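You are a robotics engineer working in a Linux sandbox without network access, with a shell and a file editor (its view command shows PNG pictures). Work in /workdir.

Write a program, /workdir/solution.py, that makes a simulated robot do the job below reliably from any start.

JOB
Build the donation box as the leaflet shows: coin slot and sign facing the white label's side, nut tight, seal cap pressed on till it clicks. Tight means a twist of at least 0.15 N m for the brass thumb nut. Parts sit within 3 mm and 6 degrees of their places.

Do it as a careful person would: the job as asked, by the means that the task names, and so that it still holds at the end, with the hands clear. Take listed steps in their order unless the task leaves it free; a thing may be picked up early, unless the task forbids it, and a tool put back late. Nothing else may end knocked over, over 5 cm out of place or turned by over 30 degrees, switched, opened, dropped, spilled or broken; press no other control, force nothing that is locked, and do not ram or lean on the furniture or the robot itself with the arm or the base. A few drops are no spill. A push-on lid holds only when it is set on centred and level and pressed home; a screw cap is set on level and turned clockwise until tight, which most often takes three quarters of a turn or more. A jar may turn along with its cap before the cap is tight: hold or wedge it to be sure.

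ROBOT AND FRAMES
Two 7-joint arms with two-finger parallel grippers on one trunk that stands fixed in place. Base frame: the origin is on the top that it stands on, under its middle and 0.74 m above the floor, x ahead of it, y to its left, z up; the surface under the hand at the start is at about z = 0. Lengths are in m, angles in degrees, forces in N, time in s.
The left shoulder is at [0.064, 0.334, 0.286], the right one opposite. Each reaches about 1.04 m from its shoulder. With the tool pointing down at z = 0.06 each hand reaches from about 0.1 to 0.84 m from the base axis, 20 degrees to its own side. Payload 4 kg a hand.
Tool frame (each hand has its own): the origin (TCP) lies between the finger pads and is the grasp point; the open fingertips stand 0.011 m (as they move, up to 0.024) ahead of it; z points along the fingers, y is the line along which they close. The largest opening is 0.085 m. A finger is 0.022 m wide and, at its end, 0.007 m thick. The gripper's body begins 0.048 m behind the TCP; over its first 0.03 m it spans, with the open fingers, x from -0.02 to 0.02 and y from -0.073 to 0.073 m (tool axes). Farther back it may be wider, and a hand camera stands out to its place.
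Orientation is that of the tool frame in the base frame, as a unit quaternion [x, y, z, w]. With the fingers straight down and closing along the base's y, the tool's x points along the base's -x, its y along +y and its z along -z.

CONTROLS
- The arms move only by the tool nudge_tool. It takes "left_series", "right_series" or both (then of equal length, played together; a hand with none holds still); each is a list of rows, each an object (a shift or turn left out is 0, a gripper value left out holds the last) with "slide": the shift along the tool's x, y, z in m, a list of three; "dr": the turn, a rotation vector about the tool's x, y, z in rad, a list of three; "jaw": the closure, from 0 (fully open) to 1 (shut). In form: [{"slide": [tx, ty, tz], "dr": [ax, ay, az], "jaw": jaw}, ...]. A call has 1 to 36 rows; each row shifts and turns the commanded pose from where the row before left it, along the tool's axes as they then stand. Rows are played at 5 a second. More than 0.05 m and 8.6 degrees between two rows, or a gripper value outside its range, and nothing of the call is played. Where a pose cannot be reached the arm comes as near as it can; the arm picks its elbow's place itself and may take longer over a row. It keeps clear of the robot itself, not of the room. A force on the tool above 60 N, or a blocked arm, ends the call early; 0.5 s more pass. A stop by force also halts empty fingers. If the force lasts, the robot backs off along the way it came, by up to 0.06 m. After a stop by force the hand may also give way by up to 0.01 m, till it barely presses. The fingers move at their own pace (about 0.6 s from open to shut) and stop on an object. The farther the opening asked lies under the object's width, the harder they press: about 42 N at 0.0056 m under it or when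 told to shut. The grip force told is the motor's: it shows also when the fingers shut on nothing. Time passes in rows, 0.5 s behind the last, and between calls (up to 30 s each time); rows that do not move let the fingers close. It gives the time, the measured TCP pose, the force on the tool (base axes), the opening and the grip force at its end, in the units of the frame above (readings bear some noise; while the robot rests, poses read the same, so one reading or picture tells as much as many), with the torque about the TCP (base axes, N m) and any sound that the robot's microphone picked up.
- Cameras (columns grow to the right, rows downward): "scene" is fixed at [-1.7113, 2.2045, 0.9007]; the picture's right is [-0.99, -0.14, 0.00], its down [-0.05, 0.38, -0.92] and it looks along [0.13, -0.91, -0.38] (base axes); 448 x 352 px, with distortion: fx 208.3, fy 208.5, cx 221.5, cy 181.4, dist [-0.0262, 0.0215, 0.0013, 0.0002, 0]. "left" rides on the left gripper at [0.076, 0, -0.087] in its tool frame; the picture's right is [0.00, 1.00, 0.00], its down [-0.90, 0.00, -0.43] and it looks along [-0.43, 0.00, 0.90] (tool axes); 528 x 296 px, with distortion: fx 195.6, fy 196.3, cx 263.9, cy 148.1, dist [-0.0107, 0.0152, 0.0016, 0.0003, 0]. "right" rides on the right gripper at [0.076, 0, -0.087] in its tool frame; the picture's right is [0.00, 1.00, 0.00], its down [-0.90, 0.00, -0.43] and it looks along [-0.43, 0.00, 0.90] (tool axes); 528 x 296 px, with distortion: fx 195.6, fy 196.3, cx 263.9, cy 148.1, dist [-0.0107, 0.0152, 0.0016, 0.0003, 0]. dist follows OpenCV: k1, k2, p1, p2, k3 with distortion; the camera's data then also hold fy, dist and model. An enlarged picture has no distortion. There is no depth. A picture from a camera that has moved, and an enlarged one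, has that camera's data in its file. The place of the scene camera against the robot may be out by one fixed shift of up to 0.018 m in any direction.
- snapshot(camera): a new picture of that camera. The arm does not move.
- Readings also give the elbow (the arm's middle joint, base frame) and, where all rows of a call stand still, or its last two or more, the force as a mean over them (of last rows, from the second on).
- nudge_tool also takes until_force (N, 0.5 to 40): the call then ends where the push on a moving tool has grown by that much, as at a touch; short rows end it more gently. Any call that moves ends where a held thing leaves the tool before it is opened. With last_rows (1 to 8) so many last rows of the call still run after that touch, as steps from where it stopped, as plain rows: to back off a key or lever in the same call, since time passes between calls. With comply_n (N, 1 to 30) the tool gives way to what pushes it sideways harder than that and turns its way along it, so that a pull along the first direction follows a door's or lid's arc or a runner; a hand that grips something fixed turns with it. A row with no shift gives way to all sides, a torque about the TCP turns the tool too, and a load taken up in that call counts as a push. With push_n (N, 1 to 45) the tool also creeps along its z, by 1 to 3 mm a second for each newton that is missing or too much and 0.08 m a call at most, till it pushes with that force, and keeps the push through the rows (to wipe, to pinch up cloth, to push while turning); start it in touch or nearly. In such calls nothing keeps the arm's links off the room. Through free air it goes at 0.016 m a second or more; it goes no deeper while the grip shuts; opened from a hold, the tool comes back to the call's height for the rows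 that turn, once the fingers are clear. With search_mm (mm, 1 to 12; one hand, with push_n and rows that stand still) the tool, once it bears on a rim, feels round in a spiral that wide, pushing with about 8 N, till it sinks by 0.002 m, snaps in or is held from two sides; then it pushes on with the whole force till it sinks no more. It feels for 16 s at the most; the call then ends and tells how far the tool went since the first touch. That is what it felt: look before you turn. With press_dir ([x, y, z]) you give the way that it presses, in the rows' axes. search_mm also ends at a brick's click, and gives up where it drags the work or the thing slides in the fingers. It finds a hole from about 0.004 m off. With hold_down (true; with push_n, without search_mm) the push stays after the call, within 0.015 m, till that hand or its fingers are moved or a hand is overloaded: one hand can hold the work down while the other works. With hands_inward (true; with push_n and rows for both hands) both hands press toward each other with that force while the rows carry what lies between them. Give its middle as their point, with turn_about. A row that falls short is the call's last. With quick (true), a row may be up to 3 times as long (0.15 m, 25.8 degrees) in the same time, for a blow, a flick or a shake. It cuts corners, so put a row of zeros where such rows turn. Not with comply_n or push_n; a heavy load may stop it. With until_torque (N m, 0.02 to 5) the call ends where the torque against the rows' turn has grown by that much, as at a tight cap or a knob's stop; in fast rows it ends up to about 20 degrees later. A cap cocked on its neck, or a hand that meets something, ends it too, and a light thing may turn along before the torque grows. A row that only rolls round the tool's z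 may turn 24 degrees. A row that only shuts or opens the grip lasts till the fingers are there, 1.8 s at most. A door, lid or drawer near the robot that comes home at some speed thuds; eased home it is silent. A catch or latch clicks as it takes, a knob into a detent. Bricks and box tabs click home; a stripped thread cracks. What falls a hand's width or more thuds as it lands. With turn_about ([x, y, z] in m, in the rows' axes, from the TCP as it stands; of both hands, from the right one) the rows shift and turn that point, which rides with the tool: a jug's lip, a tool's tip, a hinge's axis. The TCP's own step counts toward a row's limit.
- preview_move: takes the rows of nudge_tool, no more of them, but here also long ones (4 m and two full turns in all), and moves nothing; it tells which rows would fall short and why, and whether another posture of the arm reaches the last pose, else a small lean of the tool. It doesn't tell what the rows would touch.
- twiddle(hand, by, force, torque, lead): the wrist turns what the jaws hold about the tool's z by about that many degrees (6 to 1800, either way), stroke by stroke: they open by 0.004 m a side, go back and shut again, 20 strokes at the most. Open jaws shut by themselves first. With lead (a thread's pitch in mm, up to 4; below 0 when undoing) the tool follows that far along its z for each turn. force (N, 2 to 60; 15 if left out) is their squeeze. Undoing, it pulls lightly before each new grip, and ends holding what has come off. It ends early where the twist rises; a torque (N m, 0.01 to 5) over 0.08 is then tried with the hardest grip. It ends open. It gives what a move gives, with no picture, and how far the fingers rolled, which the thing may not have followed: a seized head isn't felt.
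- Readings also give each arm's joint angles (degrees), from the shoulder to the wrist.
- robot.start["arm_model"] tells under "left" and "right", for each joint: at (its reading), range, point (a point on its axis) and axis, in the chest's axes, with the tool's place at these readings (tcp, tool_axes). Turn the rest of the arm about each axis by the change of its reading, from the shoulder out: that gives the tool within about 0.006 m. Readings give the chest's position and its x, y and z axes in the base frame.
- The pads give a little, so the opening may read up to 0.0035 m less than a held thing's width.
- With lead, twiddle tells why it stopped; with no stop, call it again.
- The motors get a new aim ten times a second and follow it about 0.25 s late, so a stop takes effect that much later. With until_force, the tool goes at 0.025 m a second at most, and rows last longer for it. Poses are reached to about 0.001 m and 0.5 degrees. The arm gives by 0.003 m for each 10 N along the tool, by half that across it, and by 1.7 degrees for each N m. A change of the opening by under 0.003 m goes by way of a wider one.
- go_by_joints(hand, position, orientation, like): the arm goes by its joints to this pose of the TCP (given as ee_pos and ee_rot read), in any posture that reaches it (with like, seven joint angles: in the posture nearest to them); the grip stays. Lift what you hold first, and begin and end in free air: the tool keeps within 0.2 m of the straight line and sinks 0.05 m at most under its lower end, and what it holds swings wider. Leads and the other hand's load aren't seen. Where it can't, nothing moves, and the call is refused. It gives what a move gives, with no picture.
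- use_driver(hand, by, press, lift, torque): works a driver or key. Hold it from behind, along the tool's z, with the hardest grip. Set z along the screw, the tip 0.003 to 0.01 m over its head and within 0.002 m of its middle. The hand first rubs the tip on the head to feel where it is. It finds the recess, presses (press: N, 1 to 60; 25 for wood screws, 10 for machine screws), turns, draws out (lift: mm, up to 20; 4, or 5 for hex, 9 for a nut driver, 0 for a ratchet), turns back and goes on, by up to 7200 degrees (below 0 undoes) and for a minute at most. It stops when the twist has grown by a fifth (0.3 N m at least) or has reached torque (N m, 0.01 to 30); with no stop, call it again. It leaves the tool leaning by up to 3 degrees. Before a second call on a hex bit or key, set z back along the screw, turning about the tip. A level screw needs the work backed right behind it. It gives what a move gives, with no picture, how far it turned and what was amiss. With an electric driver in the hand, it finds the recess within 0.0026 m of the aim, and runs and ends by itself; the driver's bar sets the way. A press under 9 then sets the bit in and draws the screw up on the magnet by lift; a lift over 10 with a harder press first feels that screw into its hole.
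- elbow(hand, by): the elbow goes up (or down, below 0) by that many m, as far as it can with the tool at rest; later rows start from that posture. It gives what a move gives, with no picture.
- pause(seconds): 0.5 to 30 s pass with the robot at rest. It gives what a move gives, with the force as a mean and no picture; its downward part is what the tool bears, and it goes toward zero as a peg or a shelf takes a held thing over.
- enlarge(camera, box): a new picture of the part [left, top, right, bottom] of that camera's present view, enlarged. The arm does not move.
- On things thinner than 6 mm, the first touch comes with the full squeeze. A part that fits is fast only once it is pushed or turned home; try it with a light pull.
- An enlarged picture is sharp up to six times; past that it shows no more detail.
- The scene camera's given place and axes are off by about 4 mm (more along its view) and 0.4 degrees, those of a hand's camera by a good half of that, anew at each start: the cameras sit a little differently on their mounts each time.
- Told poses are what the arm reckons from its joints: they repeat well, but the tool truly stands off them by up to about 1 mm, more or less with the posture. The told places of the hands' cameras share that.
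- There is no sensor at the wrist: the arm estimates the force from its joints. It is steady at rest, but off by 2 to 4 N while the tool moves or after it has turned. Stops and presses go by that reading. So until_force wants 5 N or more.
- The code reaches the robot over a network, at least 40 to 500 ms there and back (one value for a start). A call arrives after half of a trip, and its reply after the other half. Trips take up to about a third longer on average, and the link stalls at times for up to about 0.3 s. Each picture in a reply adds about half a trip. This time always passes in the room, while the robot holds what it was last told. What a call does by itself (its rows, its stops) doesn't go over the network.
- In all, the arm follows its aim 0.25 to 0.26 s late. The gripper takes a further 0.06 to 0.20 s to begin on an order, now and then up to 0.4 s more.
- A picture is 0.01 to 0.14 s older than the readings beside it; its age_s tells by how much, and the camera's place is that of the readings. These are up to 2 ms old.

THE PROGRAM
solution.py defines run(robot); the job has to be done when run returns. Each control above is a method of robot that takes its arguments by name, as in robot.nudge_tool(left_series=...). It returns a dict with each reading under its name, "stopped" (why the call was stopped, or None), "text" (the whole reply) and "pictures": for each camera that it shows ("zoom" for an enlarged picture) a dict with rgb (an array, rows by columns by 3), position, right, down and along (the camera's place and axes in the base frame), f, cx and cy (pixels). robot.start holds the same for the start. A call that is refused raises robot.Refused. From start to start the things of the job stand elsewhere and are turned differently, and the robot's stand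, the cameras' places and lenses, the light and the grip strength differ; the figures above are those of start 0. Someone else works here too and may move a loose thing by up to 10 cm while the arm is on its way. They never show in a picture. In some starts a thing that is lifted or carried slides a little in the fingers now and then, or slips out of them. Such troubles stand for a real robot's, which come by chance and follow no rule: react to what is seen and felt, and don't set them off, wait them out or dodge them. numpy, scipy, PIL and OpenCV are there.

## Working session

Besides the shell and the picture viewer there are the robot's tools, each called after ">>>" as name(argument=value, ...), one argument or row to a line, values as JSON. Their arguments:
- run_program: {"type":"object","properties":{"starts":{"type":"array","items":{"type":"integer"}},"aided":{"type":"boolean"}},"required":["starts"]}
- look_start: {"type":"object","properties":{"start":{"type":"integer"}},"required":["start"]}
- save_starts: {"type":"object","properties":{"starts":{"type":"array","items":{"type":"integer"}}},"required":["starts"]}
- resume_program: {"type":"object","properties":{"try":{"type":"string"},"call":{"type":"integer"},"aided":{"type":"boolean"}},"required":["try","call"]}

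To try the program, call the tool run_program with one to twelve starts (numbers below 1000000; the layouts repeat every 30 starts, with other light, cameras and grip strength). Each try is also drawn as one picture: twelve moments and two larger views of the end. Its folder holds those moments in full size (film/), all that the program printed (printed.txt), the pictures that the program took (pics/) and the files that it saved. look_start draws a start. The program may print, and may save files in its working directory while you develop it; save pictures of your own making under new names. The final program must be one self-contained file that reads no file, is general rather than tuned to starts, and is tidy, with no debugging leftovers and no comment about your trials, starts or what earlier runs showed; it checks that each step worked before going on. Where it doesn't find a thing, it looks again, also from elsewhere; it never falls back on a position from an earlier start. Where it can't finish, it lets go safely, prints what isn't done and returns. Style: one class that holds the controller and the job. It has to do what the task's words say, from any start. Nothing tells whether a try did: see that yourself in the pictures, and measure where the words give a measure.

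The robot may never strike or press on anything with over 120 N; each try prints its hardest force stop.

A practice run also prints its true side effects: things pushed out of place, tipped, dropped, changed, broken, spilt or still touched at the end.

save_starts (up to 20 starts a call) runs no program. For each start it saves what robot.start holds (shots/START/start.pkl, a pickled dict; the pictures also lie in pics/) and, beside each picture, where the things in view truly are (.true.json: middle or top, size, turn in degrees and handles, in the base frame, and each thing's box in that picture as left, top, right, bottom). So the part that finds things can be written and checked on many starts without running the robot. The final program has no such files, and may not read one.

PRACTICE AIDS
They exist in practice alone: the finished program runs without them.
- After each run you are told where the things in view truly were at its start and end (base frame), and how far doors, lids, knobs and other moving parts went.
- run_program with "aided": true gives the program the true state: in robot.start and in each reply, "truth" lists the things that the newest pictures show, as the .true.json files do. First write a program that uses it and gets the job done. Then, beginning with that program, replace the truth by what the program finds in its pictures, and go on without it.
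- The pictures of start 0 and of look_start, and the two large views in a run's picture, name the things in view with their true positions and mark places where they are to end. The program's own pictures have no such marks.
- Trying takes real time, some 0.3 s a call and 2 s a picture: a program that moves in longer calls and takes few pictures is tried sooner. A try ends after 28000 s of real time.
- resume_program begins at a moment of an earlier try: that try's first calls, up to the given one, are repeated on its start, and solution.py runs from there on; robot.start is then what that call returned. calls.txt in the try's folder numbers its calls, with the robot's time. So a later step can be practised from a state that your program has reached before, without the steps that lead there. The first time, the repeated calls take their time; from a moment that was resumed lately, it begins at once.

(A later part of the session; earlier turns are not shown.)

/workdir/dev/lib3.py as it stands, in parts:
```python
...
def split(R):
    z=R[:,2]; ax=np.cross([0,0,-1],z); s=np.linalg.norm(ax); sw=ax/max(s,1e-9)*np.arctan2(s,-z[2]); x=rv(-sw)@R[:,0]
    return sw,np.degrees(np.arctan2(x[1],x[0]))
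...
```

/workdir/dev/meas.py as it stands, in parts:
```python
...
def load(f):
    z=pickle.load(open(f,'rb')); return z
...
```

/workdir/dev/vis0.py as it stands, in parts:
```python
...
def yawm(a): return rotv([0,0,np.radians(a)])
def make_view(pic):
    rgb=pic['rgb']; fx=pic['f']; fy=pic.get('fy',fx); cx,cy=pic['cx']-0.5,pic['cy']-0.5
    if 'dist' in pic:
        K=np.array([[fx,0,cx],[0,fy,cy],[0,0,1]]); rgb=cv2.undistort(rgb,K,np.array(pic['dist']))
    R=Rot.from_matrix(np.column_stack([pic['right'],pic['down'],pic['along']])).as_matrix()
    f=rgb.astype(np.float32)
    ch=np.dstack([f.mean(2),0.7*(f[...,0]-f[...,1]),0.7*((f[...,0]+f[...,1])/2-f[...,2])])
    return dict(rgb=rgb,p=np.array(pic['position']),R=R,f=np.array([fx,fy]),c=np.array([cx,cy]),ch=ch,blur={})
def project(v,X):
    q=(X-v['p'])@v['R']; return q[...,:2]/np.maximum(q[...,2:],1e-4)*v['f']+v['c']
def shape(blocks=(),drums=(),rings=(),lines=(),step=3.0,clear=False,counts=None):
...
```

View /workdir/tmp/a.png

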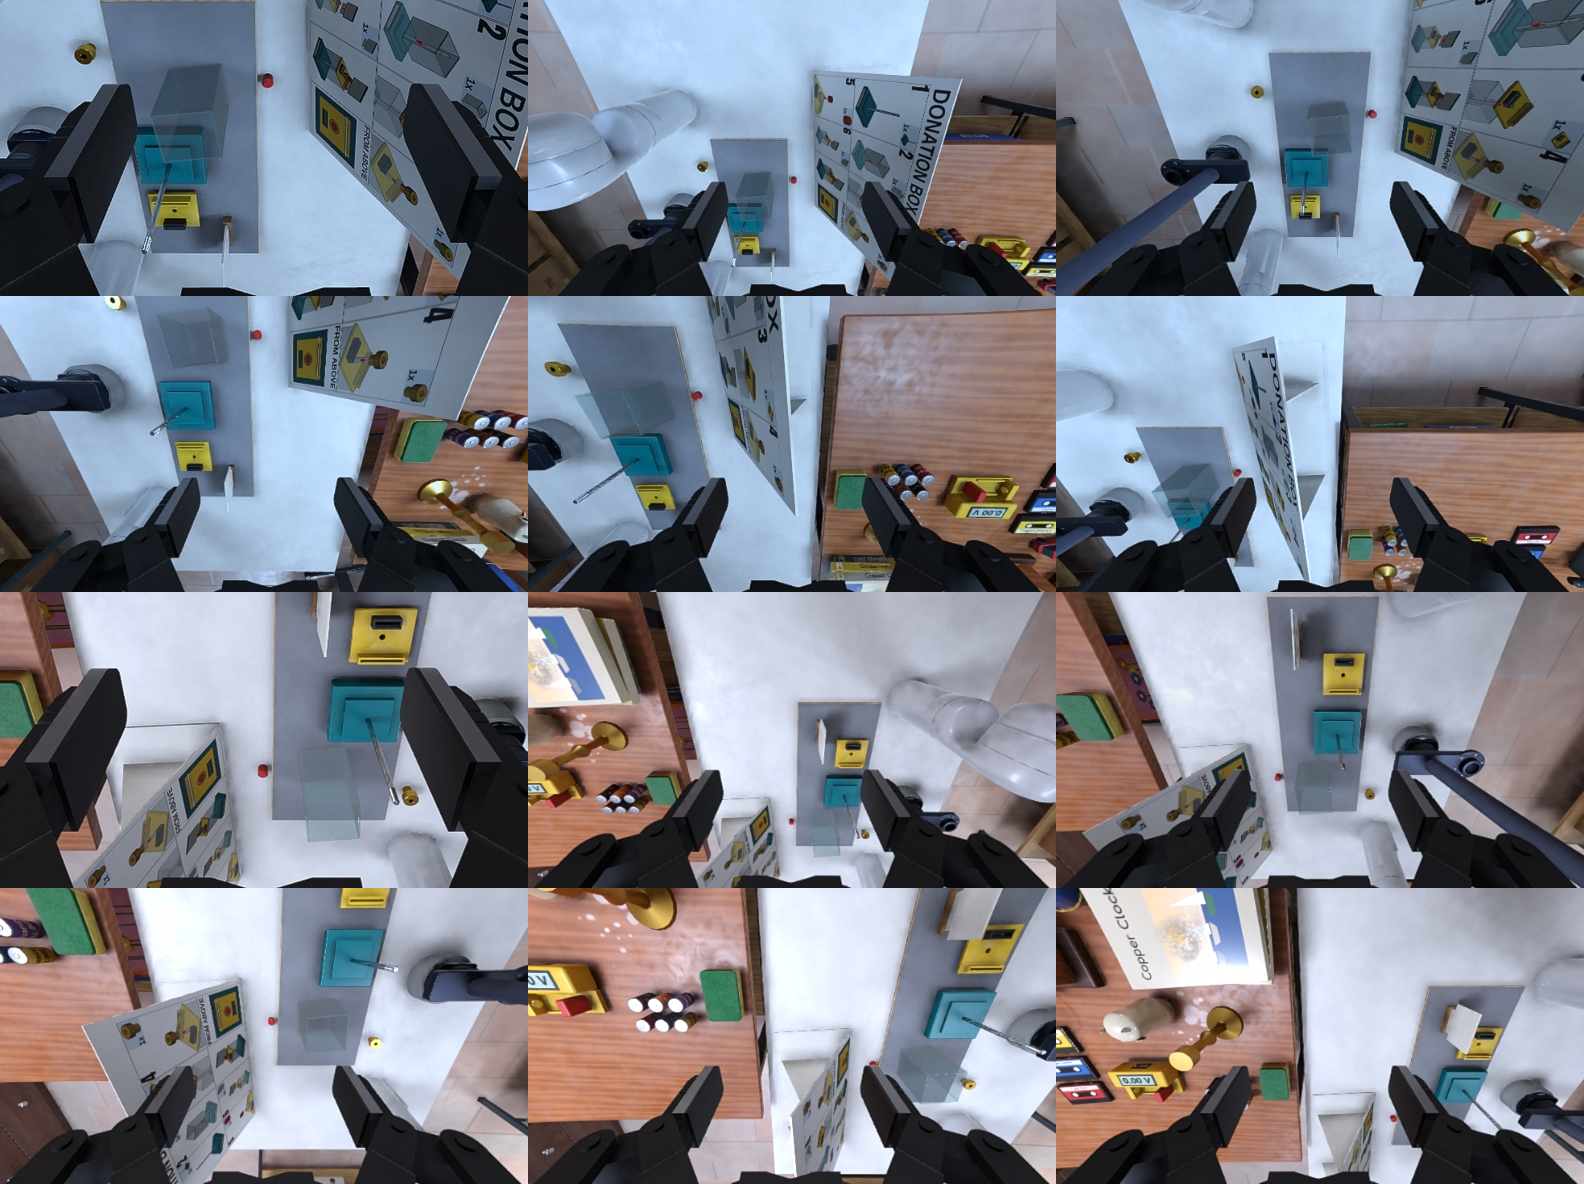

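>>> run_program(
  starts=[6,7,8,9,10,11,12,13,14,15,16,17],
  aided=true,
)

```text
start 6: the program ran to its end; ended at 46 s after 28 calls; force stops 0; side effects: none; picture: runs/021_start6/film.png
truly, at the start (base frame, m): donation box base middle [0.272, -0.077, 0.096], turned -89.0 degrees; clear coin case middle [0.122, 0.128, 0.055], turned 177.0 degrees; coin slot lid middle [0.265, -0.212, 0.02], turned 1.0 degrees; appeal sign middle [0.361, -0.275, 0.055], turned -89.0 degrees; donation box leaflet middle [0.551, 0.181, 0.133], turned -85.0 degrees; grey work board middle [0.307, -0.076, 0.011], turned -89.0 degrees; sponge middle [0.76, -0.1, 0.076]
truly, at the end (base frame, m): donation box base middle [0.272, -0.077, 0.096], turned -89.0 degrees; clear coin case middle [0.122, 0.128, 0.055], turned 177.0 degrees; coin slot lid middle [0.265, -0.212, 0.02], turned 1.0 degrees; appeal sign middle [0.361, -0.275, 0.055], turned -89.0 degrees; brass thumb nut middle [0.123, -0.066, 0.013], turned -4.0 degrees; red seal cap middle [0.162, 0.212, 0.009], turned 142.0 degrees; donation box leaflet middle [0.551, 0.181, 0.133], turned -85.0 degrees

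start 7: the program ran to its end; ended at 49 s after 28 calls; force stops 0; side effects: none; picture: runs/021_start7/film.png
truly, at the start (base frame, m): donation box base middle [0.136, -0.159, 0.093], turned 95.0 degrees; clear coin case middle [0.309, 0.044, 0.062], turned -84.0 degrees; coin slot lid middle [0.26, -0.352, 0.02], turned 17.0 degrees; appeal sign middle [0.341, -0.288, 0.055], turned -90.0 degrees; donation box leaflet middle [0.567, 0.169, 0.133], turned -93.0 degrees; grey work board middle [0.29, -0.088, 0.011], turned -90.0 degrees; sponge middle [0.76, -0.15, 0.076]
truly, at the end (base frame, m): donation box base middle [0.136, -0.159, 0.093], turned 95.0 degrees; clear coin case middle [0.309, 0.044, 0.062], turned -84.0 degrees; coin slot lid middle [0.26, -0.352, 0.02], turned 17.0 degrees; appeal sign middle [0.341, -0.288, 0.055], turned -90.0 degrees; brass thumb nut middle [0.192, 0.031, 0.02], turned -82.0 degrees; red seal cap middle [0.127, -0.054, 0.009], turned -136.0 degrees; donation box leaflet middle [0.567, 0.169, 0.133], turned -93.0 degrees

start 8: the program ran to its end; ended at 52 s after 28 calls; force stops 0; side effects: none; picture: runs/021_start8/film.png
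truly, at the start (base frame, m): donation box base middle [0.25, -0.04, 0.096], turned -90.0 degrees; clear coin case middle [0.117, 0.15, 0.055], turned -178.0 degrees; coin slot lid middle [0.24, -0.175, 0.02], turned 0.0 degrees; appeal sign middle [0.335, -0.24, 0.055], turned -90.0 degrees; brass thumb nut middle [0.465, -0.099, 0.013], turned 158.0 degrees; donation box leaflet middle [0.573, 0.213, 0.133], turned -91.0 degrees; grey work board middle [0.285, -0.04, 0.011], turned -90.0 degrees; sponge middle [0.76, -0.1, 0.076]
truly, at the end (base frame, m): donation box base middle [0.25, -0.04, 0.096], turned -90.0 degrees; clear coin case middle [0.117, 0.15, 0.055], turned -178.0 degrees; coin slot lid middle [0.24, -0.175, 0.02], turned 0.0 degrees; appeal sign middle [0.335, -0.24, 0.055], turned -90.0 degrees; brass thumb nut middle [0.465, -0.099, 0.013], turned 158.0 degrees; red seal cap middle [0.159, -0.05, 0.009], turned 164.0 degrees; donation box leaflet middle [0.573, 0.213, 0.133], turned -91.0 degrees

start 9: the program ran to its end; ended at 49 s after 28 calls; force stops 0; side effects: none; picture: runs/021_start9/film.png
truly, at the start (base frame, m): donation box base middle [0.3, -0.14, 0.096], turned -90.0 degrees; clear coin case middle [0.172, -0.099, 0.055], turned -175.0 degrees; coin slot lid middle [0.302, -0.394, 0.02], turned -103.0 degrees; appeal sign middle [0.385, -0.34, 0.055], turned -90.0 degrees; donation box leaflet middle [0.597, 0.151, 0.133], turned -86.0 degrees; grey work board middle [0.335, -0.14, 0.011], turned -90.0 degrees
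truly, at the end (base frame, m): donation box base middle [0.3, -0.14, 0.096], turned -90.0 degrees; clear coin case middle [0.172, -0.099, 0.055], turned -175.0 degrees; coin slot lid middle [0.302, -0.394, 0.02], turned -103.0 degrees; appeal sign middle [0.385, -0.34, 0.055], turned -90.0 degrees; brass thumb nut middle [0.277, 0.189, 0.013], turned 79.0 degrees; red seal cap middle [0.247, -0.043, 0.016], turned -136.0 degrees

start 10: the program ran to its end; ended at 57 s after 28 calls; force stops 0; side effects: none; picture: runs/021_start10/film.png
truly, at the start (base frame, m): donation box base middle [0.206, 0.001, 0.096], turned -89.0 degrees; clear coin case middle [0.26, 0.133, 0.062], turned -83.0 degrees; coin slot lid middle [0.202, -0.221, 0.02], turned 71.0 degrees; appeal sign middle [0.293, -0.199, 0.055], turned -89.0 degrees; donation box leaflet middle [0.508, 0.285, 0.133], turned -84.0 degrees; book middle [0.801, -0.373, 0.126], turned -87.0 degrees; grey work board middle [0.241, 0.001, 0.011], turned -89.0 degrees; sponge middle [0.71, -0.05, 0.076]; book middle [0.796, -0.372, 0.102], turned -92.0 degrees; candlestick middle [0.81, -0.2, 0.138], turned 180.0 degrees; book middle [0.801, -0.374, 0.075], turned -90.0 degrees; battery middle [0.788, -0.04, 0.085], turned -113.0 degrees
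truly, at the end (base frame, m): donation box base middle [0.206, 0.001, 0.096], turned -89.0 degrees; clear coin case middle [0.26, 0.133, 0.062], turned -83.0 degrees; coin slot lid middle [0.202, -0.221, 0.02], turned 71.0 degrees; appeal sign middle [0.293, -0.199, 0.055], turned -89.0 degrees; brass thumb nut middle [0.115, 0.14, 0.013], turned 91.0 degrees; red seal cap middle [0.108, 0.193, 0.009], turned -23.0 degrees; donation box leaflet middle [0.508, 0.285, 0.133], turned -84.0 degrees

start 11: the program ran to its end; ended at 51 s after 28 calls; force stops 0; side effects: none; picture: runs/021_start11/film.png
truly, at the start (base frame, m): donation box base middle [0.522, 0.168, 0.093], turned -17.0 degrees; clear coin case middle [0.642, -0.005, 0.062], turned -174.0 degrees; coin slot lid middle [0.268, -0.108, 0.018], turned -178.0 degrees; appeal sign middle [0.31, -0.035, 0.055], turned 180.0 degrees; brass thumb nut middle [0.766, 0.191, 0.013], turned -21.0 degrees; red seal cap middle [0.494, -0.166, 0.009], turned -18.0 degrees; grey work board middle [0.51, 0.015, 0.011], turned 180.0 degrees
truly, at the end (base frame, m): donation box base middle [0.522, 0.168, 0.093], turned -17.0 degrees; clear coin case middle [0.642, -0.005, 0.062], turned -174.0 degrees; coin slot lid middle [0.268, -0.108, 0.018], turned -178.0 degrees; appeal sign middle [0.31, -0.035, 0.055], turned 180.0 degrees; brass thumb nut middle [0.766, 0.191, 0.013], turned -21.0 degrees; red seal cap middle [0.494, -0.166, 0.009], turned -18.0 degrees; candlestick middle [0.3, -0.56, 0.138], turned 90.0 degrees; sponge middle [0.45, -0.46, 0.076]; battery middle [0.46, -0.538, 0.085], turned 157.0 degrees; battery middle [0.5, -0.538, 0.085], turned 133.0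 degrees; book middle [0.128, -0.552, 0.126], turned -177.0 degrees; book middle [0.129, -0.546, 0.102], turned 178.0 degrees; china owl middle [0.27, -0.69, 0.114], turned 90.0 degrees

start 12: the program ran to its end; ended at 53 s after 28 calls; force stops 0; side effects: none; picture: runs/021_start12/film.png
truly, at the start (base frame, m): donation box base middle [0.474, 0.167, 0.093], turned 177.0 degrees; clear coin case middle [0.644, 0.148, 0.06], turned -10.0 degrees; coin slot lid middle [0.26, 0.057, 0.02], turned -164.0 degrees; appeal sign middle [0.31, -0.035, 0.055], turned -180.0 degrees; brass thumb nut middle [0.764, 0.164, 0.013], turned -114.0 degrees; red seal cap middle [0.745, 0.005, 0.016], turned 90.0 degrees; grey work board middle [0.51, 0.015, 0.011], turned -180.0 degrees; donation box leaflet middle [0.653, -0.264, 0.133], turned 179.0 degrees
truly, at the end (base frame, m): donation box base middle [0.474, 0.167, 0.093], turned 177.0 degrees; clear coin case middle [0.644, 0.148, 0.06], turned -10.0 degrees; coin slot lid middle [0.26, 0.057, 0.02], turned -164.0 degrees; appeal sign middle [0.31, -0.035, 0.055], turned -180.0 degrees; brass thumb nut middle [0.764, 0.164, 0.013], turned -114.0 degrees; red seal cap middle [0.745, 0.005, 0.016], turned 90.0 degrees; candlestick middle [0.3, -0.56, 0.138], turned 90.0 degrees; sponge middle [0.45, -0.46, 0.076]; battery middle [0.46, -0.538, 0.085], turned 157.0 degrees; battery middle [0.5, -0.538, 0.085], turned 133.0 degrees; book middle [0.128, -0.552, 0.126], turned -177.0 degrees; book middle [0.129, -0.546, 0.102], turned 178.0 degrees; china owl middle [0.27, -0.69, 0.114], turned 90.0 degrees

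start 13: the program ran to its end; ended at 51 s after 28 calls; force stops 0; side effects: none; picture: runs/021_start13/film.png
truly, at the start (base frame, m): donation box base middle [0.3, 0.06, 0.096], turned -90.0 degrees; clear coin case middle [0.355, 0.192, 0.062], turned -84.0 degrees; coin slot lid middle [0.304, -0.196, 0.02], turned -142.0 degrees; appeal sign middle [0.385, -0.14, 0.055], turned -90.0 degrees; red seal cap middle [0.486, 0.186, 0.009], turned 114.0 degrees; donation box leaflet middle [0.626, 0.246, 0.133], turned -92.0 degrees; grey work board middle [0.335, 0.06, 0.011], turned -90.0 degrees
truly, at the end (base frame, m): donation box base middle [0.3, 0.06, 0.096], turned -90.0 degrees; clear coin case middle [0.355, 0.192, 0.062], turned -84.0 degrees; coin slot lid middle [0.304, -0.196, 0.02], turned -142.0 degrees; appeal sign middle [0.385, -0.14, 0.055], turned -90.0 degrees; brass thumb nut middle [0.178, 0.038, 0.013], turned -159.0 degrees; red seal cap middle [0.486, 0.186, 0.009], turned 114.0 degrees; donation box leaflet middle [0.626, 0.246, 0.133], turned -92.0 degrees

start 14: the program ran to its end; ended at 49 s after 28 calls; force stops 0; side effects: none; picture: runs/021_start14/film.png
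truly, at the start (base frame, m): donation box base middle [0.171, -0.098, 0.093], turned -47.0 degrees; clear coin case middle [0.355, 0.042, 0.062], turned -84.0 degrees; coin slot lid middle [0.204, -0.25, 0.018], turned -78.0 degrees; appeal sign middle [0.385, -0.29, 0.055], turned -90.0 degrees; donation box leaflet middle [0.589, 0.068, 0.133], turned -81.0 degrees; grey work board middle [0.335, -0.09, 0.011], turned -90.0 degrees
truly, at the end (base frame, m): donation box base middle [0.171, -0.098, 0.093], turned -47.0 degrees; clear coin case middle [0.355, 0.042, 0.062], turned -84.0 degrees; coin slot lid middle [0.204, -0.25, 0.018], turned -78.0 degrees; appeal sign middle [0.385, -0.29, 0.055], turned -90.0 degrees; brass thumb nut middle [0.171, 0.087, 0.013], turned -107.0 degrees; red seal cap middle [0.214, 0.175, 0.012], turned -137.0 degrees

start 15: the program ran to its end; ended at 53 s after 28 calls; force stops 0; side effects: none; picture: runs/021_start15/film.png
truly, at the start (base frame, m): donation box base middle [0.51, 0.05, 0.096], turned -180.0 degrees; clear coin case middle [0.652, 0.181, 0.055], turned 122.0 degrees; coin slot lid middle [0.287, 0.033, 0.02], turned -87.0 degrees; appeal sign middle [0.31, -0.035, 0.055], turned -180.0 degrees; brass thumb nut middle [0.567, -0.121, 0.013], turned 32.0 degrees; red seal cap middle [0.572, 0.143, 0.009], turned 155.0 degrees; sponge middle [0.45, -0.46, 0.076]; grey work board middle [0.51, 0.015, 0.011], turned -180.0 degrees; battery middle [0.46, -0.538, 0.085], turned 157.0 degrees; battery middle [0.5, -0.538, 0.085], turned 133.0 degrees; candlestick middle [0.3, -0.56, 0.138], turned 90.0 degrees
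truly, at the end (base frame, m): donation box base middle [0.51, 0.05, 0.096], turned -180.0 degrees; clear coin case middle [0.652, 0.181, 0.055], turned 122.0 degrees; coin slot lid middle [0.287, 0.033, 0.02], turned -87.0 degrees; appeal sign middle [0.31, -0.035, 0.055], turned -180.0 degrees; brass thumb nut middle [0.567, -0.121, 0.013], turned 32.0 degrees; red seal cap middle [0.572, 0.143, 0.009], turned 155.0 degrees; candlestick middle [0.3, -0.56, 0.138], turned 90.0 degrees; sponge middle [0.45, -0.46, 0.076]; battery middle [0.46, -0.538, 0.085], turned 157.0 degrees; battery middle [0.5, -0.538, 0.085], turned 133.0 degrees; book middle [0.128, -0.552, 0.126], turned -177.0 degrees; book middle [0.129, -0.546, 0.102], turned 178.0 degrees; china owl middle [0.27, -0.69, 0.114], turned 90.0 degrees

start 16: the program ran to its end; ended at 51 s after 28 calls; force stops 0; side effects: none; picture: runs/021_start16/film.png
truly, at the start (base frame, m): donation box base middle [0.51, 0.05, 0.096], turned -180.0 degrees; clear coin case middle [0.642, -0.005, 0.062], turned -174.0 degrees; coin slot lid middle [0.299, 0.079, 0.02], turned -177.0 degrees; appeal sign middle [0.31, -0.035, 0.055], turned -180.0 degrees; brass thumb nut middle [0.767, 0.182, 0.013], turned -18.0 degrees; red seal cap middle [0.586, -0.112, 0.009], turned 41.0 degrees; grey work board middle [0.51, 0.015, 0.011], turned -180.0 degrees
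truly, at the end (base frame, m): donation box base middle [0.51, 0.05, 0.096], turned -180.0 degrees; clear coin case middle [0.642, -0.005, 0.062], turned -174.0 degrees; coin slot lid middle [0.299, 0.079, 0.02], turned -177.0 degrees; appeal sign middle [0.31, -0.035, 0.055], turned -180.0 degrees; brass thumb nut middle [0.767, 0.182, 0.013], turned -18.0 degrees; red seal cap middle [0.586, -0.112, 0.009], turned 41.0 degrees; candlestick middle [0.3, -0.56, 0.138], turned 90.0 degrees; sponge middle [0.45, -0.46, 0.076]; battery middle [0.46, -0.538, 0.085], turned 157.0 degrees; battery middle [0.5, -0.538, 0.085], turned 133.0 degrees; book middle [0.128, -0.552, 0.126], turned -177.0 degrees; book middle [0.129, -0.546, 0.102], turned 178.0 degrees; china owl middle [0.27, -0.69, 0.114], turned 90.0 degrees

start 17: the program ran to its end; ended at 52 s after 28 calls; force stops 0; side effects: none; picture: runs/021_start17/film.png
truly, at the start (base frame, m): donation box base middle [0.25, -0.09, 0.096], turned -90.0 degrees; clear coin case middle [0.305, 0.042, 0.062], turned -84.0 degrees; appeal sign middle [0.335, -0.29, 0.055], turned -90.0 degrees; donation box leaflet middle [0.545, 0.211, 0.133], turned -97.0 degrees; grey work board middle [0.285, -0.09, 0.011], turned -90.0 degrees; sponge middle [0.76, -0.15, 0.076]
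truly, at the end (base frame, m): donation box base middle [0.25, -0.09, 0.096], turned -90.0 degrees; clear coin case middle [0.305, 0.042, 0.062], turned -84.0 degrees; coin slot lid middle [0.16, -0.27, 0.018], turned 91.0 degrees; appeal sign middle [0.335, -0.29, 0.055], turned -90.0 degrees; brass thumb nut middle [0.146, 0.096, 0.013], turned -97.0 degrees; red seal cap middle [0.163, -0.05, 0.009], turned -127.0 degrees; donation box leaflet middle [0.545, 0.211, 0.133], turned -97.0 degrees
```

>>> run_program(
  starts=[18,19,20,21,22,23,24,25,26,27,28,29],
  aided=true,
)

```text
start 18: the program ran to its end; ended at 53 s after 28 calls; force stops 0; side effects: none; picture: runs/022_start18/film.png
truly, at the start (base frame, m): donation box base middle [0.3, -0.09, 0.096], turned -90.0 degrees; clear coin case middle [0.355, 0.042, 0.062], turned -84.0 degrees; coin slot lid middle [0.201, -0.267, 0.017], turned -3.0 degrees; appeal sign middle [0.385, -0.29, 0.055], turned -90.0 degrees; donation box leaflet middle [0.619, 0.132, 0.133], turned -89.0 degrees; grey work board middle [0.335, -0.09, 0.011], turned -90.0 degrees
truly, at the end (base frame, m): donation box base middle [0.3, -0.09, 0.096], turned -90.0 degrees; clear coin case middle [0.355, 0.042, 0.062], turned -84.0 degrees; coin slot lid middle [0.201, -0.267, 0.017], turned -3.0 degrees; appeal sign middle [0.385, -0.29, 0.055], turned -90.0 degrees; brass thumb nut middle [0.246, 0.169, 0.02], turned -148.0 degrees; red seal cap middle [0.171, 0.162, 0.009], turned 14.0 degrees

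start 19: the program ran to its end; ended at 51 s after 28 calls; force stops 0; side effects: none; picture: runs/022_start19/film.png
truly, at the start (base frame, m): donation box base middle [0.118, -0.14, 0.089], turned 89.0 degrees; clear coin case middle [0.305, 0.042, 0.062], turned -84.0 degrees; coin slot lid middle [0.198, -0.318, 0.02], turned -5.0 degrees; appeal sign middle [0.335, -0.29, 0.055], turned -90.0 degrees; donation box leaflet middle [0.57, 0.087, 0.133], turned -92.0 degrees; grey work board middle [0.285, -0.09, 0.011], turned -90.0 degrees; sponge middle [0.76, -0.15, 0.076]
truly, at the end (base frame, m): donation box base middle [0.118, -0.14, 0.089], turned 89.0 degrees; clear coin case middle [0.305, 0.042, 0.062], turned -84.0 degrees; coin slot lid middle [0.198, -0.318, 0.02], turned -5.0 degrees; appeal sign middle [0.335, -0.29, 0.055], turned -90.0 degrees; brass thumb nut middle [0.123, 0.151, 0.013], turned -109.0 degrees; red seal cap middle [0.185, 0.04, 0.016], turned 54.0 degrees

start 20: the program ran to its end; ended at 51 s after 28 calls; force stops 0; side effects: none; picture: runs/022_start20/film.png
truly, at the start (base frame, m): donation box base middle [0.265, 0.002, 0.096], turned -87.0 degrees; clear coin case middle [0.132, 0.038, 0.055], turned 81.0 degrees; coin slot lid middle [0.261, -0.133, 0.02], turned 3.0 degrees; appeal sign middle [0.359, -0.194, 0.055], turned -87.0 degrees; brass thumb nut middle [0.146, 0.199, 0.013], turned 9.0 degrees; donation box leaflet middle [0.56, 0.143, 0.133], turned -94.0 degrees; grey work board middle [0.3, 0.004, 0.011], turned -87.0 degrees; sponge middle [0.76, -0.05, 0.076]
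truly, at the end (base frame, m): donation box base middle [0.265, 0.002, 0.096], turned -87.0 degrees; clear coin case middle [0.132, 0.038, 0.055], turned 81.0 degrees; coin slot lid middle [0.261, -0.133, 0.02], turned 3.0 degrees; appeal sign middle [0.359, -0.194, 0.055], turned -87.0 degrees; brass thumb nut middle [0.146, 0.199, 0.013], turned 9.0 degrees; red seal cap middle [0.209, 0.142, 0.016], turned 134.0 degrees

start 21: the program ran to its end; ended at 58 s after 28 calls; force stops 0; side effects: none; picture: runs/022_start21/film.png
truly, at the start (base frame, m): donation box base middle [0.3, -0.04, 0.096], turned -90.0 degrees; clear coin case middle [0.355, 0.092, 0.062], turned -84.0 degrees; coin slot lid middle [0.169, -0.047, 0.013], turned -88.0 degrees; appeal sign middle [0.385, -0.24, 0.055], turned -90.0 degrees; donation box leaflet middle [0.586, 0.154, 0.133], turned -91.0 degrees; grey work board middle [0.335, -0.04, 0.011], turned -90.0 degrees
truly, at the end (base frame, m): donation box base middle [0.3, -0.04, 0.096], turned -90.0 degrees; clear coin case middle [0.355, 0.092, 0.062], turned -84.0 degrees; coin slot lid middle [0.169, -0.047, 0.013], turned -88.0 degrees; appeal sign middle [0.385, -0.24, 0.055], turned -90.0 degrees; brass thumb nut middle [0.197, 0.107, 0.013], turned 35.0 degrees; red seal cap middle [0.212, 0.186, 0.009], turned 148.0 degrees

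start 22: the program ran to its end; ended at 56 s after 28 calls; force stops 0; side effects: none; picture: runs/022_start22/film.png
truly, at the start (base frame, m): donation box base middle [0.3, -0.04, 0.096], turned -90.0 degrees; clear coin case middle [0.355, 0.092, 0.062], turned -84.0 degrees; coin slot lid middle [0.203, -0.213, 0.018], turned -100.0 degrees; appeal sign middle [0.385, -0.24, 0.055], turned -90.0 degrees; donation box leaflet middle [0.592, 0.237, 0.133], turned -80.0 degrees; grey work board middle [0.335, -0.04, 0.011], turned -90.0 degrees; sponge middle [0.81, -0.1, 0.076]; battery middle [0.888, -0.05, 0.085], turned -137.0 degrees; battery middle [0.888, -0.09, 0.085], turned -113.0 degrees
truly, at the end (base frame, m): donation box base middle [0.3, -0.04, 0.096], turned -90.0 degrees; clear coin case middle [0.355, 0.092, 0.062], turned -84.0 degrees; coin slot lid middle [0.203, -0.213, 0.018], turned -100.0 degrees; appeal sign middle [0.385, -0.24, 0.055], turned -90.0 degrees; brass thumb nut middle [0.174, 0.122, 0.013], turned -147.0 degrees; red seal cap middle [0.199, 0.036, 0.009], turned 26.0 degrees; donation box leaflet middle [0.592, 0.237, 0.133], turned -80.0 degrees

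start 23: the program ran to its end; ended at 49 s after 28 calls; force stops 0; side effects: none; picture: runs/022_start23/film.png
truly, at the start (base frame, m): donation box base middle [0.172, -0.038, 0.093], turned 45.0 degrees; clear coin case middle [0.355, 0.092, 0.062], turned -84.0 degrees; coin slot lid middle [0.308, -0.246, 0.02], turned 11.0 degrees; appeal sign middle [0.385, -0.24, 0.055], turned -90.0 degrees; red seal cap middle [0.488, -0.009, 0.009], turned -41.0 degrees; donation box leaflet middle [0.584, 0.241, 0.133], turned -90.0 degrees; grey work board middle [0.335, -0.04, 0.011], turned -90.0 degrees
truly, at the end (base frame, m): donation box base middle [0.172, -0.038, 0.093], turned 45.0 degrees; clear coin case middle [0.355, 0.092, 0.062], turned -84.0 degrees; coin slot lid middle [0.308, -0.246, 0.02], turned 11.0 degrees; appeal sign middle [0.385, -0.24, 0.055], turned -90.0 degrees; brass thumb nut middle [0.214, 0.175, 0.013], turned -164.0 degrees; red seal cap middle [0.488, -0.009, 0.009], turned -41.0 degrees; donation box leaflet middle [0.584, 0.241, 0.133], turned -90.0 degrees

start 24: the program ran to its end; ended at 54 s after 28 calls; force stops 0; side effects: none; picture: runs/022_start24/film.png
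truly, at the start (base frame, m): donation box base middle [0.177, -0.065, 0.093], turned 73.0 degrees; clear coin case middle [0.355, 0.092, 0.062], turned -84.0 degrees; coin slot lid middle [0.273, -0.262, 0.02], turned -29.0 degrees; appeal sign middle [0.385, -0.24, 0.055], turned -90.0 degrees; brass thumb nut middle [0.245, 0.06, 0.02], turned -101.0 degrees; donation box leaflet middle [0.599, 0.177, 0.133], turned -88.0 degrees; grey work board middle [0.335, -0.04, 0.011], turned -90.0 degrees; book middle [0.902, -0.422, 0.126], turned -87.0 degrees; book middle [0.896, -0.421, 0.102], turned -92.0 degrees; book middle [0.901, -0.424, 0.075], turned -90.0 degrees
truly, at the end (base frame, m): donation box base middle [0.177, -0.065, 0.093], turned 73.0 degrees; clear coin case middle [0.355, 0.092, 0.062], turned -84.0 degrees; coin slot lid middle [0.273, -0.262, 0.02], turned -29.0 degrees; appeal sign middle [0.385, -0.24, 0.055], turned -90.0 degrees; brass thumb nut middle [0.245, 0.06, 0.02], turned -101.0 degrees; red seal cap middle [0.203, 0.133, 0.009], turned -82.0 degrees

start 25: the program ran to its end; ended at 43 s after 28 calls; force stops 0; side effects: none; picture: runs/022_start25/film.png
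truly, at the start (base frame, m): donation box base middle [0.3, -0.09, 0.096], turned -90.0 degrees; clear coin case middle [0.181, 0.144, 0.055], turned -91.0 degrees; coin slot lid middle [0.201, -0.227, 0.017], turned 178.0 degrees; appeal sign middle [0.385, -0.29, 0.055], turned -90.0 degrees; red seal cap middle [0.345, 0.145, 0.016], turned 180.0 degrees; donation box leaflet middle [0.607, 0.126, 0.133], turned -84.0 degrees; grey work board middle [0.335, -0.09, 0.011], turned -90.0 degrees
truly, at the end (base frame, m): donation box base middle [0.3, -0.09, 0.096], turned -90.0 degrees; clear coin case middle [0.181, 0.144, 0.055], turned -91.0 degrees; coin slot lid middle [0.201, -0.227, 0.017], turned 178.0 degrees; appeal sign middle [0.385, -0.29, 0.055], turned -90.0 degrees; brass thumb nut middle [0.162, 0.005, 0.013], turned 67.0 degrees; red seal cap middle [0.345, 0.145, 0.016], turned 180.0 degrees

start 26: the program ran to its end; ended at 45 s after 28 calls; force stops 0; side effects: none; picture: runs/022_start26/film.png
truly, at the start (base frame, m): donation box base middle [0.168, -0.07, 0.089], turned 1.0 degrees; clear coin case middle [0.357, 0.027, 0.062], turned -84.0 degrees; coin slot lid middle [0.294, -0.24, 0.02], turned 0.0 degrees; appeal sign middle [0.389, -0.305, 0.055], turned -90.0 degrees; donation box leaflet middle [0.599, 0.203, 0.133], turned -93.0 degrees; sponge middle [0.81, -0.15, 0.076]; grey work board middle [0.338, -0.105, 0.011], turned -90.0 degrees; candlestick middle [0.91, -0.3, 0.138], turned 180.0 degrees; book middle [0.901, -0.473, 0.126], turned -87.0 degrees; book middle [0.896, -0.472, 0.102], turned -92.0 degrees; book middle [0.901, -0.474, 0.075], turned -90.0 degrees; battery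 middle [0.888, -0.14, 0.085], turned -113.0 degrees
truly, at the end (base frame, m): donation box base middle [0.168, -0.07, 0.089], turned 1.0 degrees; clear coin case middle [0.357, 0.027, 0.062], turned -84.0 degrees; coin slot lid middle [0.294, -0.24, 0.02], turned 0.0 degrees; appeal sign middle [0.389, -0.305, 0.055], turned -90.0 degrees; brass thumb nut middle [0.208, 0.143, 0.013], turned 48.0 degrees; red seal cap middle [0.216, 0.056, 0.009], turned -155.0 degrees; donation box leaflet middle [0.599, 0.203, 0.133], turned -93.0 degrees

start 27: the program ran to its end; ended at 52 s after 28 calls; force stops 0; side effects: none; picture: runs/022_start27/film.png
truly, at the start (base frame, m): donation box base middle [0.481, 0.166, 0.093], turned 169.0 degrees; clear coin case middle [0.667, 0.168, 0.055], turned -89.0 degrees; coin slot lid middle [0.208, 0.047, 0.02], turned 171.0 degrees; appeal sign middle [0.21, -0.035, 0.055], turned -180.0 degrees; brass thumb nut middle [0.593, 0.151, 0.013], turned -99.0 degrees; red seal cap middle [0.459, -0.125, 0.009], turned 37.0 degrees; grey work board middle [0.41, 0.015, 0.011], turned -180.0 degrees; donation box leaflet middle [0.607, -0.26, 0.133], turned 177.0 degrees
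truly, at the end (base frame, m): donation box base middle [0.481, 0.166, 0.093], turned 169.0 degrees; clear coin case middle [0.667, 0.168, 0.055], turned -89.0 degrees; coin slot lid middle [0.208, 0.047, 0.02], turned 171.0 degrees; appeal sign middle [0.21, -0.035, 0.055], turned -180.0 degrees; brass thumb nut middle [0.593, 0.151, 0.013], turned -99.0 degrees; red seal cap middle [0.459, -0.125, 0.009], turned 37.0 degrees; sponge middle [0.35, -0.46, 0.076]; battery middle [0.36, -0.538, 0.085], turned 157.0 degrees; battery middle [0.4, -0.538, 0.085], turned 133.0 degrees; candlestick middle [0.2, -0.56, 0.138], turned 90.0 degrees; donation box leaflet middle [0.607, -0.26, 0.133], turned 177.0 degrees

start 28: the program ran to its end; ended at 53 s after 28 calls; force stops 0; side effects: none; picture: runs/022_start28/film.png
truly, at the start (base frame, m): donation box base middle [0.3, -0.14, 0.096], turned -90.0 degrees; clear coin case middle [0.167, -0.056, 0.055], turned 4.0 degrees; coin slot lid middle [0.201, -0.261, 0.017], turned 81.0 degrees; appeal sign middle [0.385, -0.34, 0.055], turned -90.0 degrees; brass thumb nut middle [0.165, 0.106, 0.013], turned 162.0 degrees; red seal cap middle [0.457, -0.059, 0.009], turned 73.0 degrees; donation box leaflet middle [0.605, -0.014, 0.133], turned -85.0 degrees; grey work board middle [0.335, -0.14, 0.011], turned -90.0 degrees
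truly, at the end (base frame, m): donation box base middle [0.3, -0.14, 0.096], turned -90.0 degrees; clear coin case middle [0.167, -0.056, 0.055], turned 4.0 degrees; coin slot lid middle [0.201, -0.261, 0.017], turned 81.0 degrees; appeal sign middle [0.385, -0.34, 0.055], turned -90.0 degrees; brass thumb nut middle [0.165, 0.106, 0.013], turned 162.0 degrees; red seal cap middle [0.457, -0.059, 0.009], turned 73.0 degrees

start 29: the program ran to its end; ended at 44 s after 28 calls; force stops 0; side effects: none; picture: runs/022_start29/film.png
truly, at the start (base frame, m): donation box base middle [0.508, -0.181, 0.093], turned -138.0 degrees; clear coin case middle [0.38, -0.316, 0.062], turned 141.0 degrees; coin slot lid middle [0.23, 0.003, 0.02], turned 48.0 degrees; appeal sign middle [0.124, -0.103, 0.055], turned 135.0 degrees; brass thumb nut middle [0.583, -0.31, 0.013], turned 137.0 degrees; red seal cap middle [0.583, -0.443, 0.009], turned -174.0 degrees; donation box leaflet middle [0.339, -0.611, 0.133], turned 131.0 degrees; grey work board middle [0.3, -0.209, 0.011], turned 135.0 degrees
truly, at the end (base frame, m): donation box base middle [0.508, -0.181, 0.093], turned -138.0 degrees; clear coin case middle [0.38, -0.316, 0.062], turned 141.0 degrees; coin slot lid middle [0.23, 0.003, 0.02], turned 48.0 degrees; appeal sign middle [0.124, -0.103, 0.055], turned 135.0 degrees; brass thumb nut middle [0.583, -0.31, 0.013], turned 137.0 degrees; red seal cap middle [0.583, -0.443, 0.009], turned -174.0 degrees; donation box leaflet middle [0.339, -0.611, 0.133], turned 131.0 degrees
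```

```bash
cd /workdir; mkdir -p data; python3 - <<'EOF'
import glob,pickle,re,shutil,json
for d in glob.glob('runs/02[012]_start*'):
    s=int(d.split('start')[1]); shutil.copy(d+'/survey.pkl',f'data/s{s}.pkl')
out=[]
for s in range(30):
    d,t=pickle.load(open(f'data/s{s}.pkl','rb'))
    out.append(f"{s}:"+','.join(f"{k[0]}{[v for n,v in t.items() if k in n][0]['tilt']}" for k in ('box base','case','lid','nut','cap','sign') if [v for n,v in t.items() if k in n][0]['tilt']))
print(' '.join(out))
for s in (20,24,28):
    j=json.load(open(f'shots/{s}/pics/000_scene.json')); print(s,{k:j[k] for k in ('position','along')})
EOF
grep -l "out of reach" runs/02[012]_*/log.txt; grep -h REFUSED runs/02[012]_*/printed.txt
```

```text
0:b3,l6 1:b4 2:c4 3: 4:l6 5:n180 6: 7:b4 8: 9: 10: 11:b3,l9,n180 12:b5,c6 13: 14:b3,l7,n180,c27 15: 16:n180 17:l8 18:l7 19:n180 20: 21: 22:l6 23:b3 24:b3,c90 25:l7,n180 26: 27:b4 28:l6,n180 29:b4
20 {'position': [-0.0915, 0.0126, 0.787], 'along': [0.4241, 0.0775, -0.9023]}
24 {'position': [-0.0934, -0.0139, 0.7858], 'along': [0.4055, -0.0845, -0.9102]}
28 {'position': [-0.1053, -0.0319, 0.7824], 'along': [0.317, -0.1852, -0.9302]}
```

```bash
cd /workdir; cat > dev/p1.py <<'EOF'
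import sys;sys.path.insert(0,'dev')
from vis0 import *; import pickle
def load(s):
    d,t=pickle.load(open(f'data/s{s}.pkl','rb')); vs=[]
    for p in d:
        if p['tag']=='survey': v=make_view(p); v['hand']=p['hand']; vs.append(v)
    return vs,t
def T(t,k): return [v for n,v in t.items() if k in n][0]
def rect(v,X,im):
    u=project(v,X).astype(np.float32); ok=(u[...,1]<172)&(u>1).all(-1)&(u[...,0]<526)
    return cv2.remap(im,u[...,0],u[...,1],cv2.INTER_LINEAR),ok
if __name__=='__main__':
    X=np.stack([*np.meshgrid(np.arange(0.95,-0.05,-0.003),np.arange(0.5,-0.75,-0.003),indexing='ij')],-1); X=np.dstack([X,np.zeros(X.shape[:2])+0.003])
    out=[];lf=[]
    for s in (3,11,29,24):
        vs,t=load(s); st=[]
        for v in vs:
            f=v['rgb'].astype(np.float32); a=f[:170].reshape(-1,3); m=a.min(1); w=np.median(a[(m>np.percentile(m,75))&(a.max(1)<250)],0); print(v['hand'][0],w.astype(int),end=' ')
            im,ok=rect(v,X,f/w*200); im[~ok]=np.nan; st.append(im)
        print(); out.append(np.nan_to_num(np.nanmedian(st,0)))
        L=T(t,'leaflet'); u,w=np.meshgrid(np.arange(-0.24,0.24,0.0012),np.arange(0.32,-0.02,-0.0012)); a=np.radians(63)
        P=np.dstack([u,-0.0965+w*np.cos(a)+0.001,w*np.sin(a)])@yawm(L['yaw']).T+[*L['centre'][:2],0]
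        best=max(vs,key=lambda v:rect(v,P,v['rgb'])[1].mean()*min(1,((v['p']-P[140,200])@yawm(L['yaw'])@[0,-np.sin(a),np.cos(a)])/0.3)); lf.append(rect(best,P,best['rgb'])[0])
    a=np.hstack(out); b=np.hstack(lf); W=max(a.shape[1],b.shape[1])
    cv2.imwrite('tmp/a.png',np.vstack([np.pad(x,((0,0),(0,W-x.shape[1]),(0,0))) for x in (a,b)]).clip(0,255).astype(np.uint8)[...,::-1])
EOF
python3 -W ignore dev/p1.py
```

```text
l [182 213 248] l [167 195 227] l [173 202 234] l [157 178 206] l [179 209 242] r [214 219 234] r [211 218 236] r [211 219 238] r [219 226 243] r [221 226 237] 
l [202 218 233] l [179 192 204] l [191 204 217] l [204 221 237] l [195 211 227] r [176 183 193] r [181 191 203] r [179 191 205] r [196 209 222] r [192 202 215] 
l [131 128 131] l [140 140 144] l [173 174 181] l [160 160 165] l [138 137 141] r [225 215 212] r [226 215 212] r [230 218 214] r [218 208 205] r [233 223 220] 
l [203 204 203] l [181 181 181] l [175 175 175] l [178 178 176] l [215 216 215] r [187 189 189] r [211 213 214] r [218 219 221] r [194 196 197] r [189 191 189] 
```

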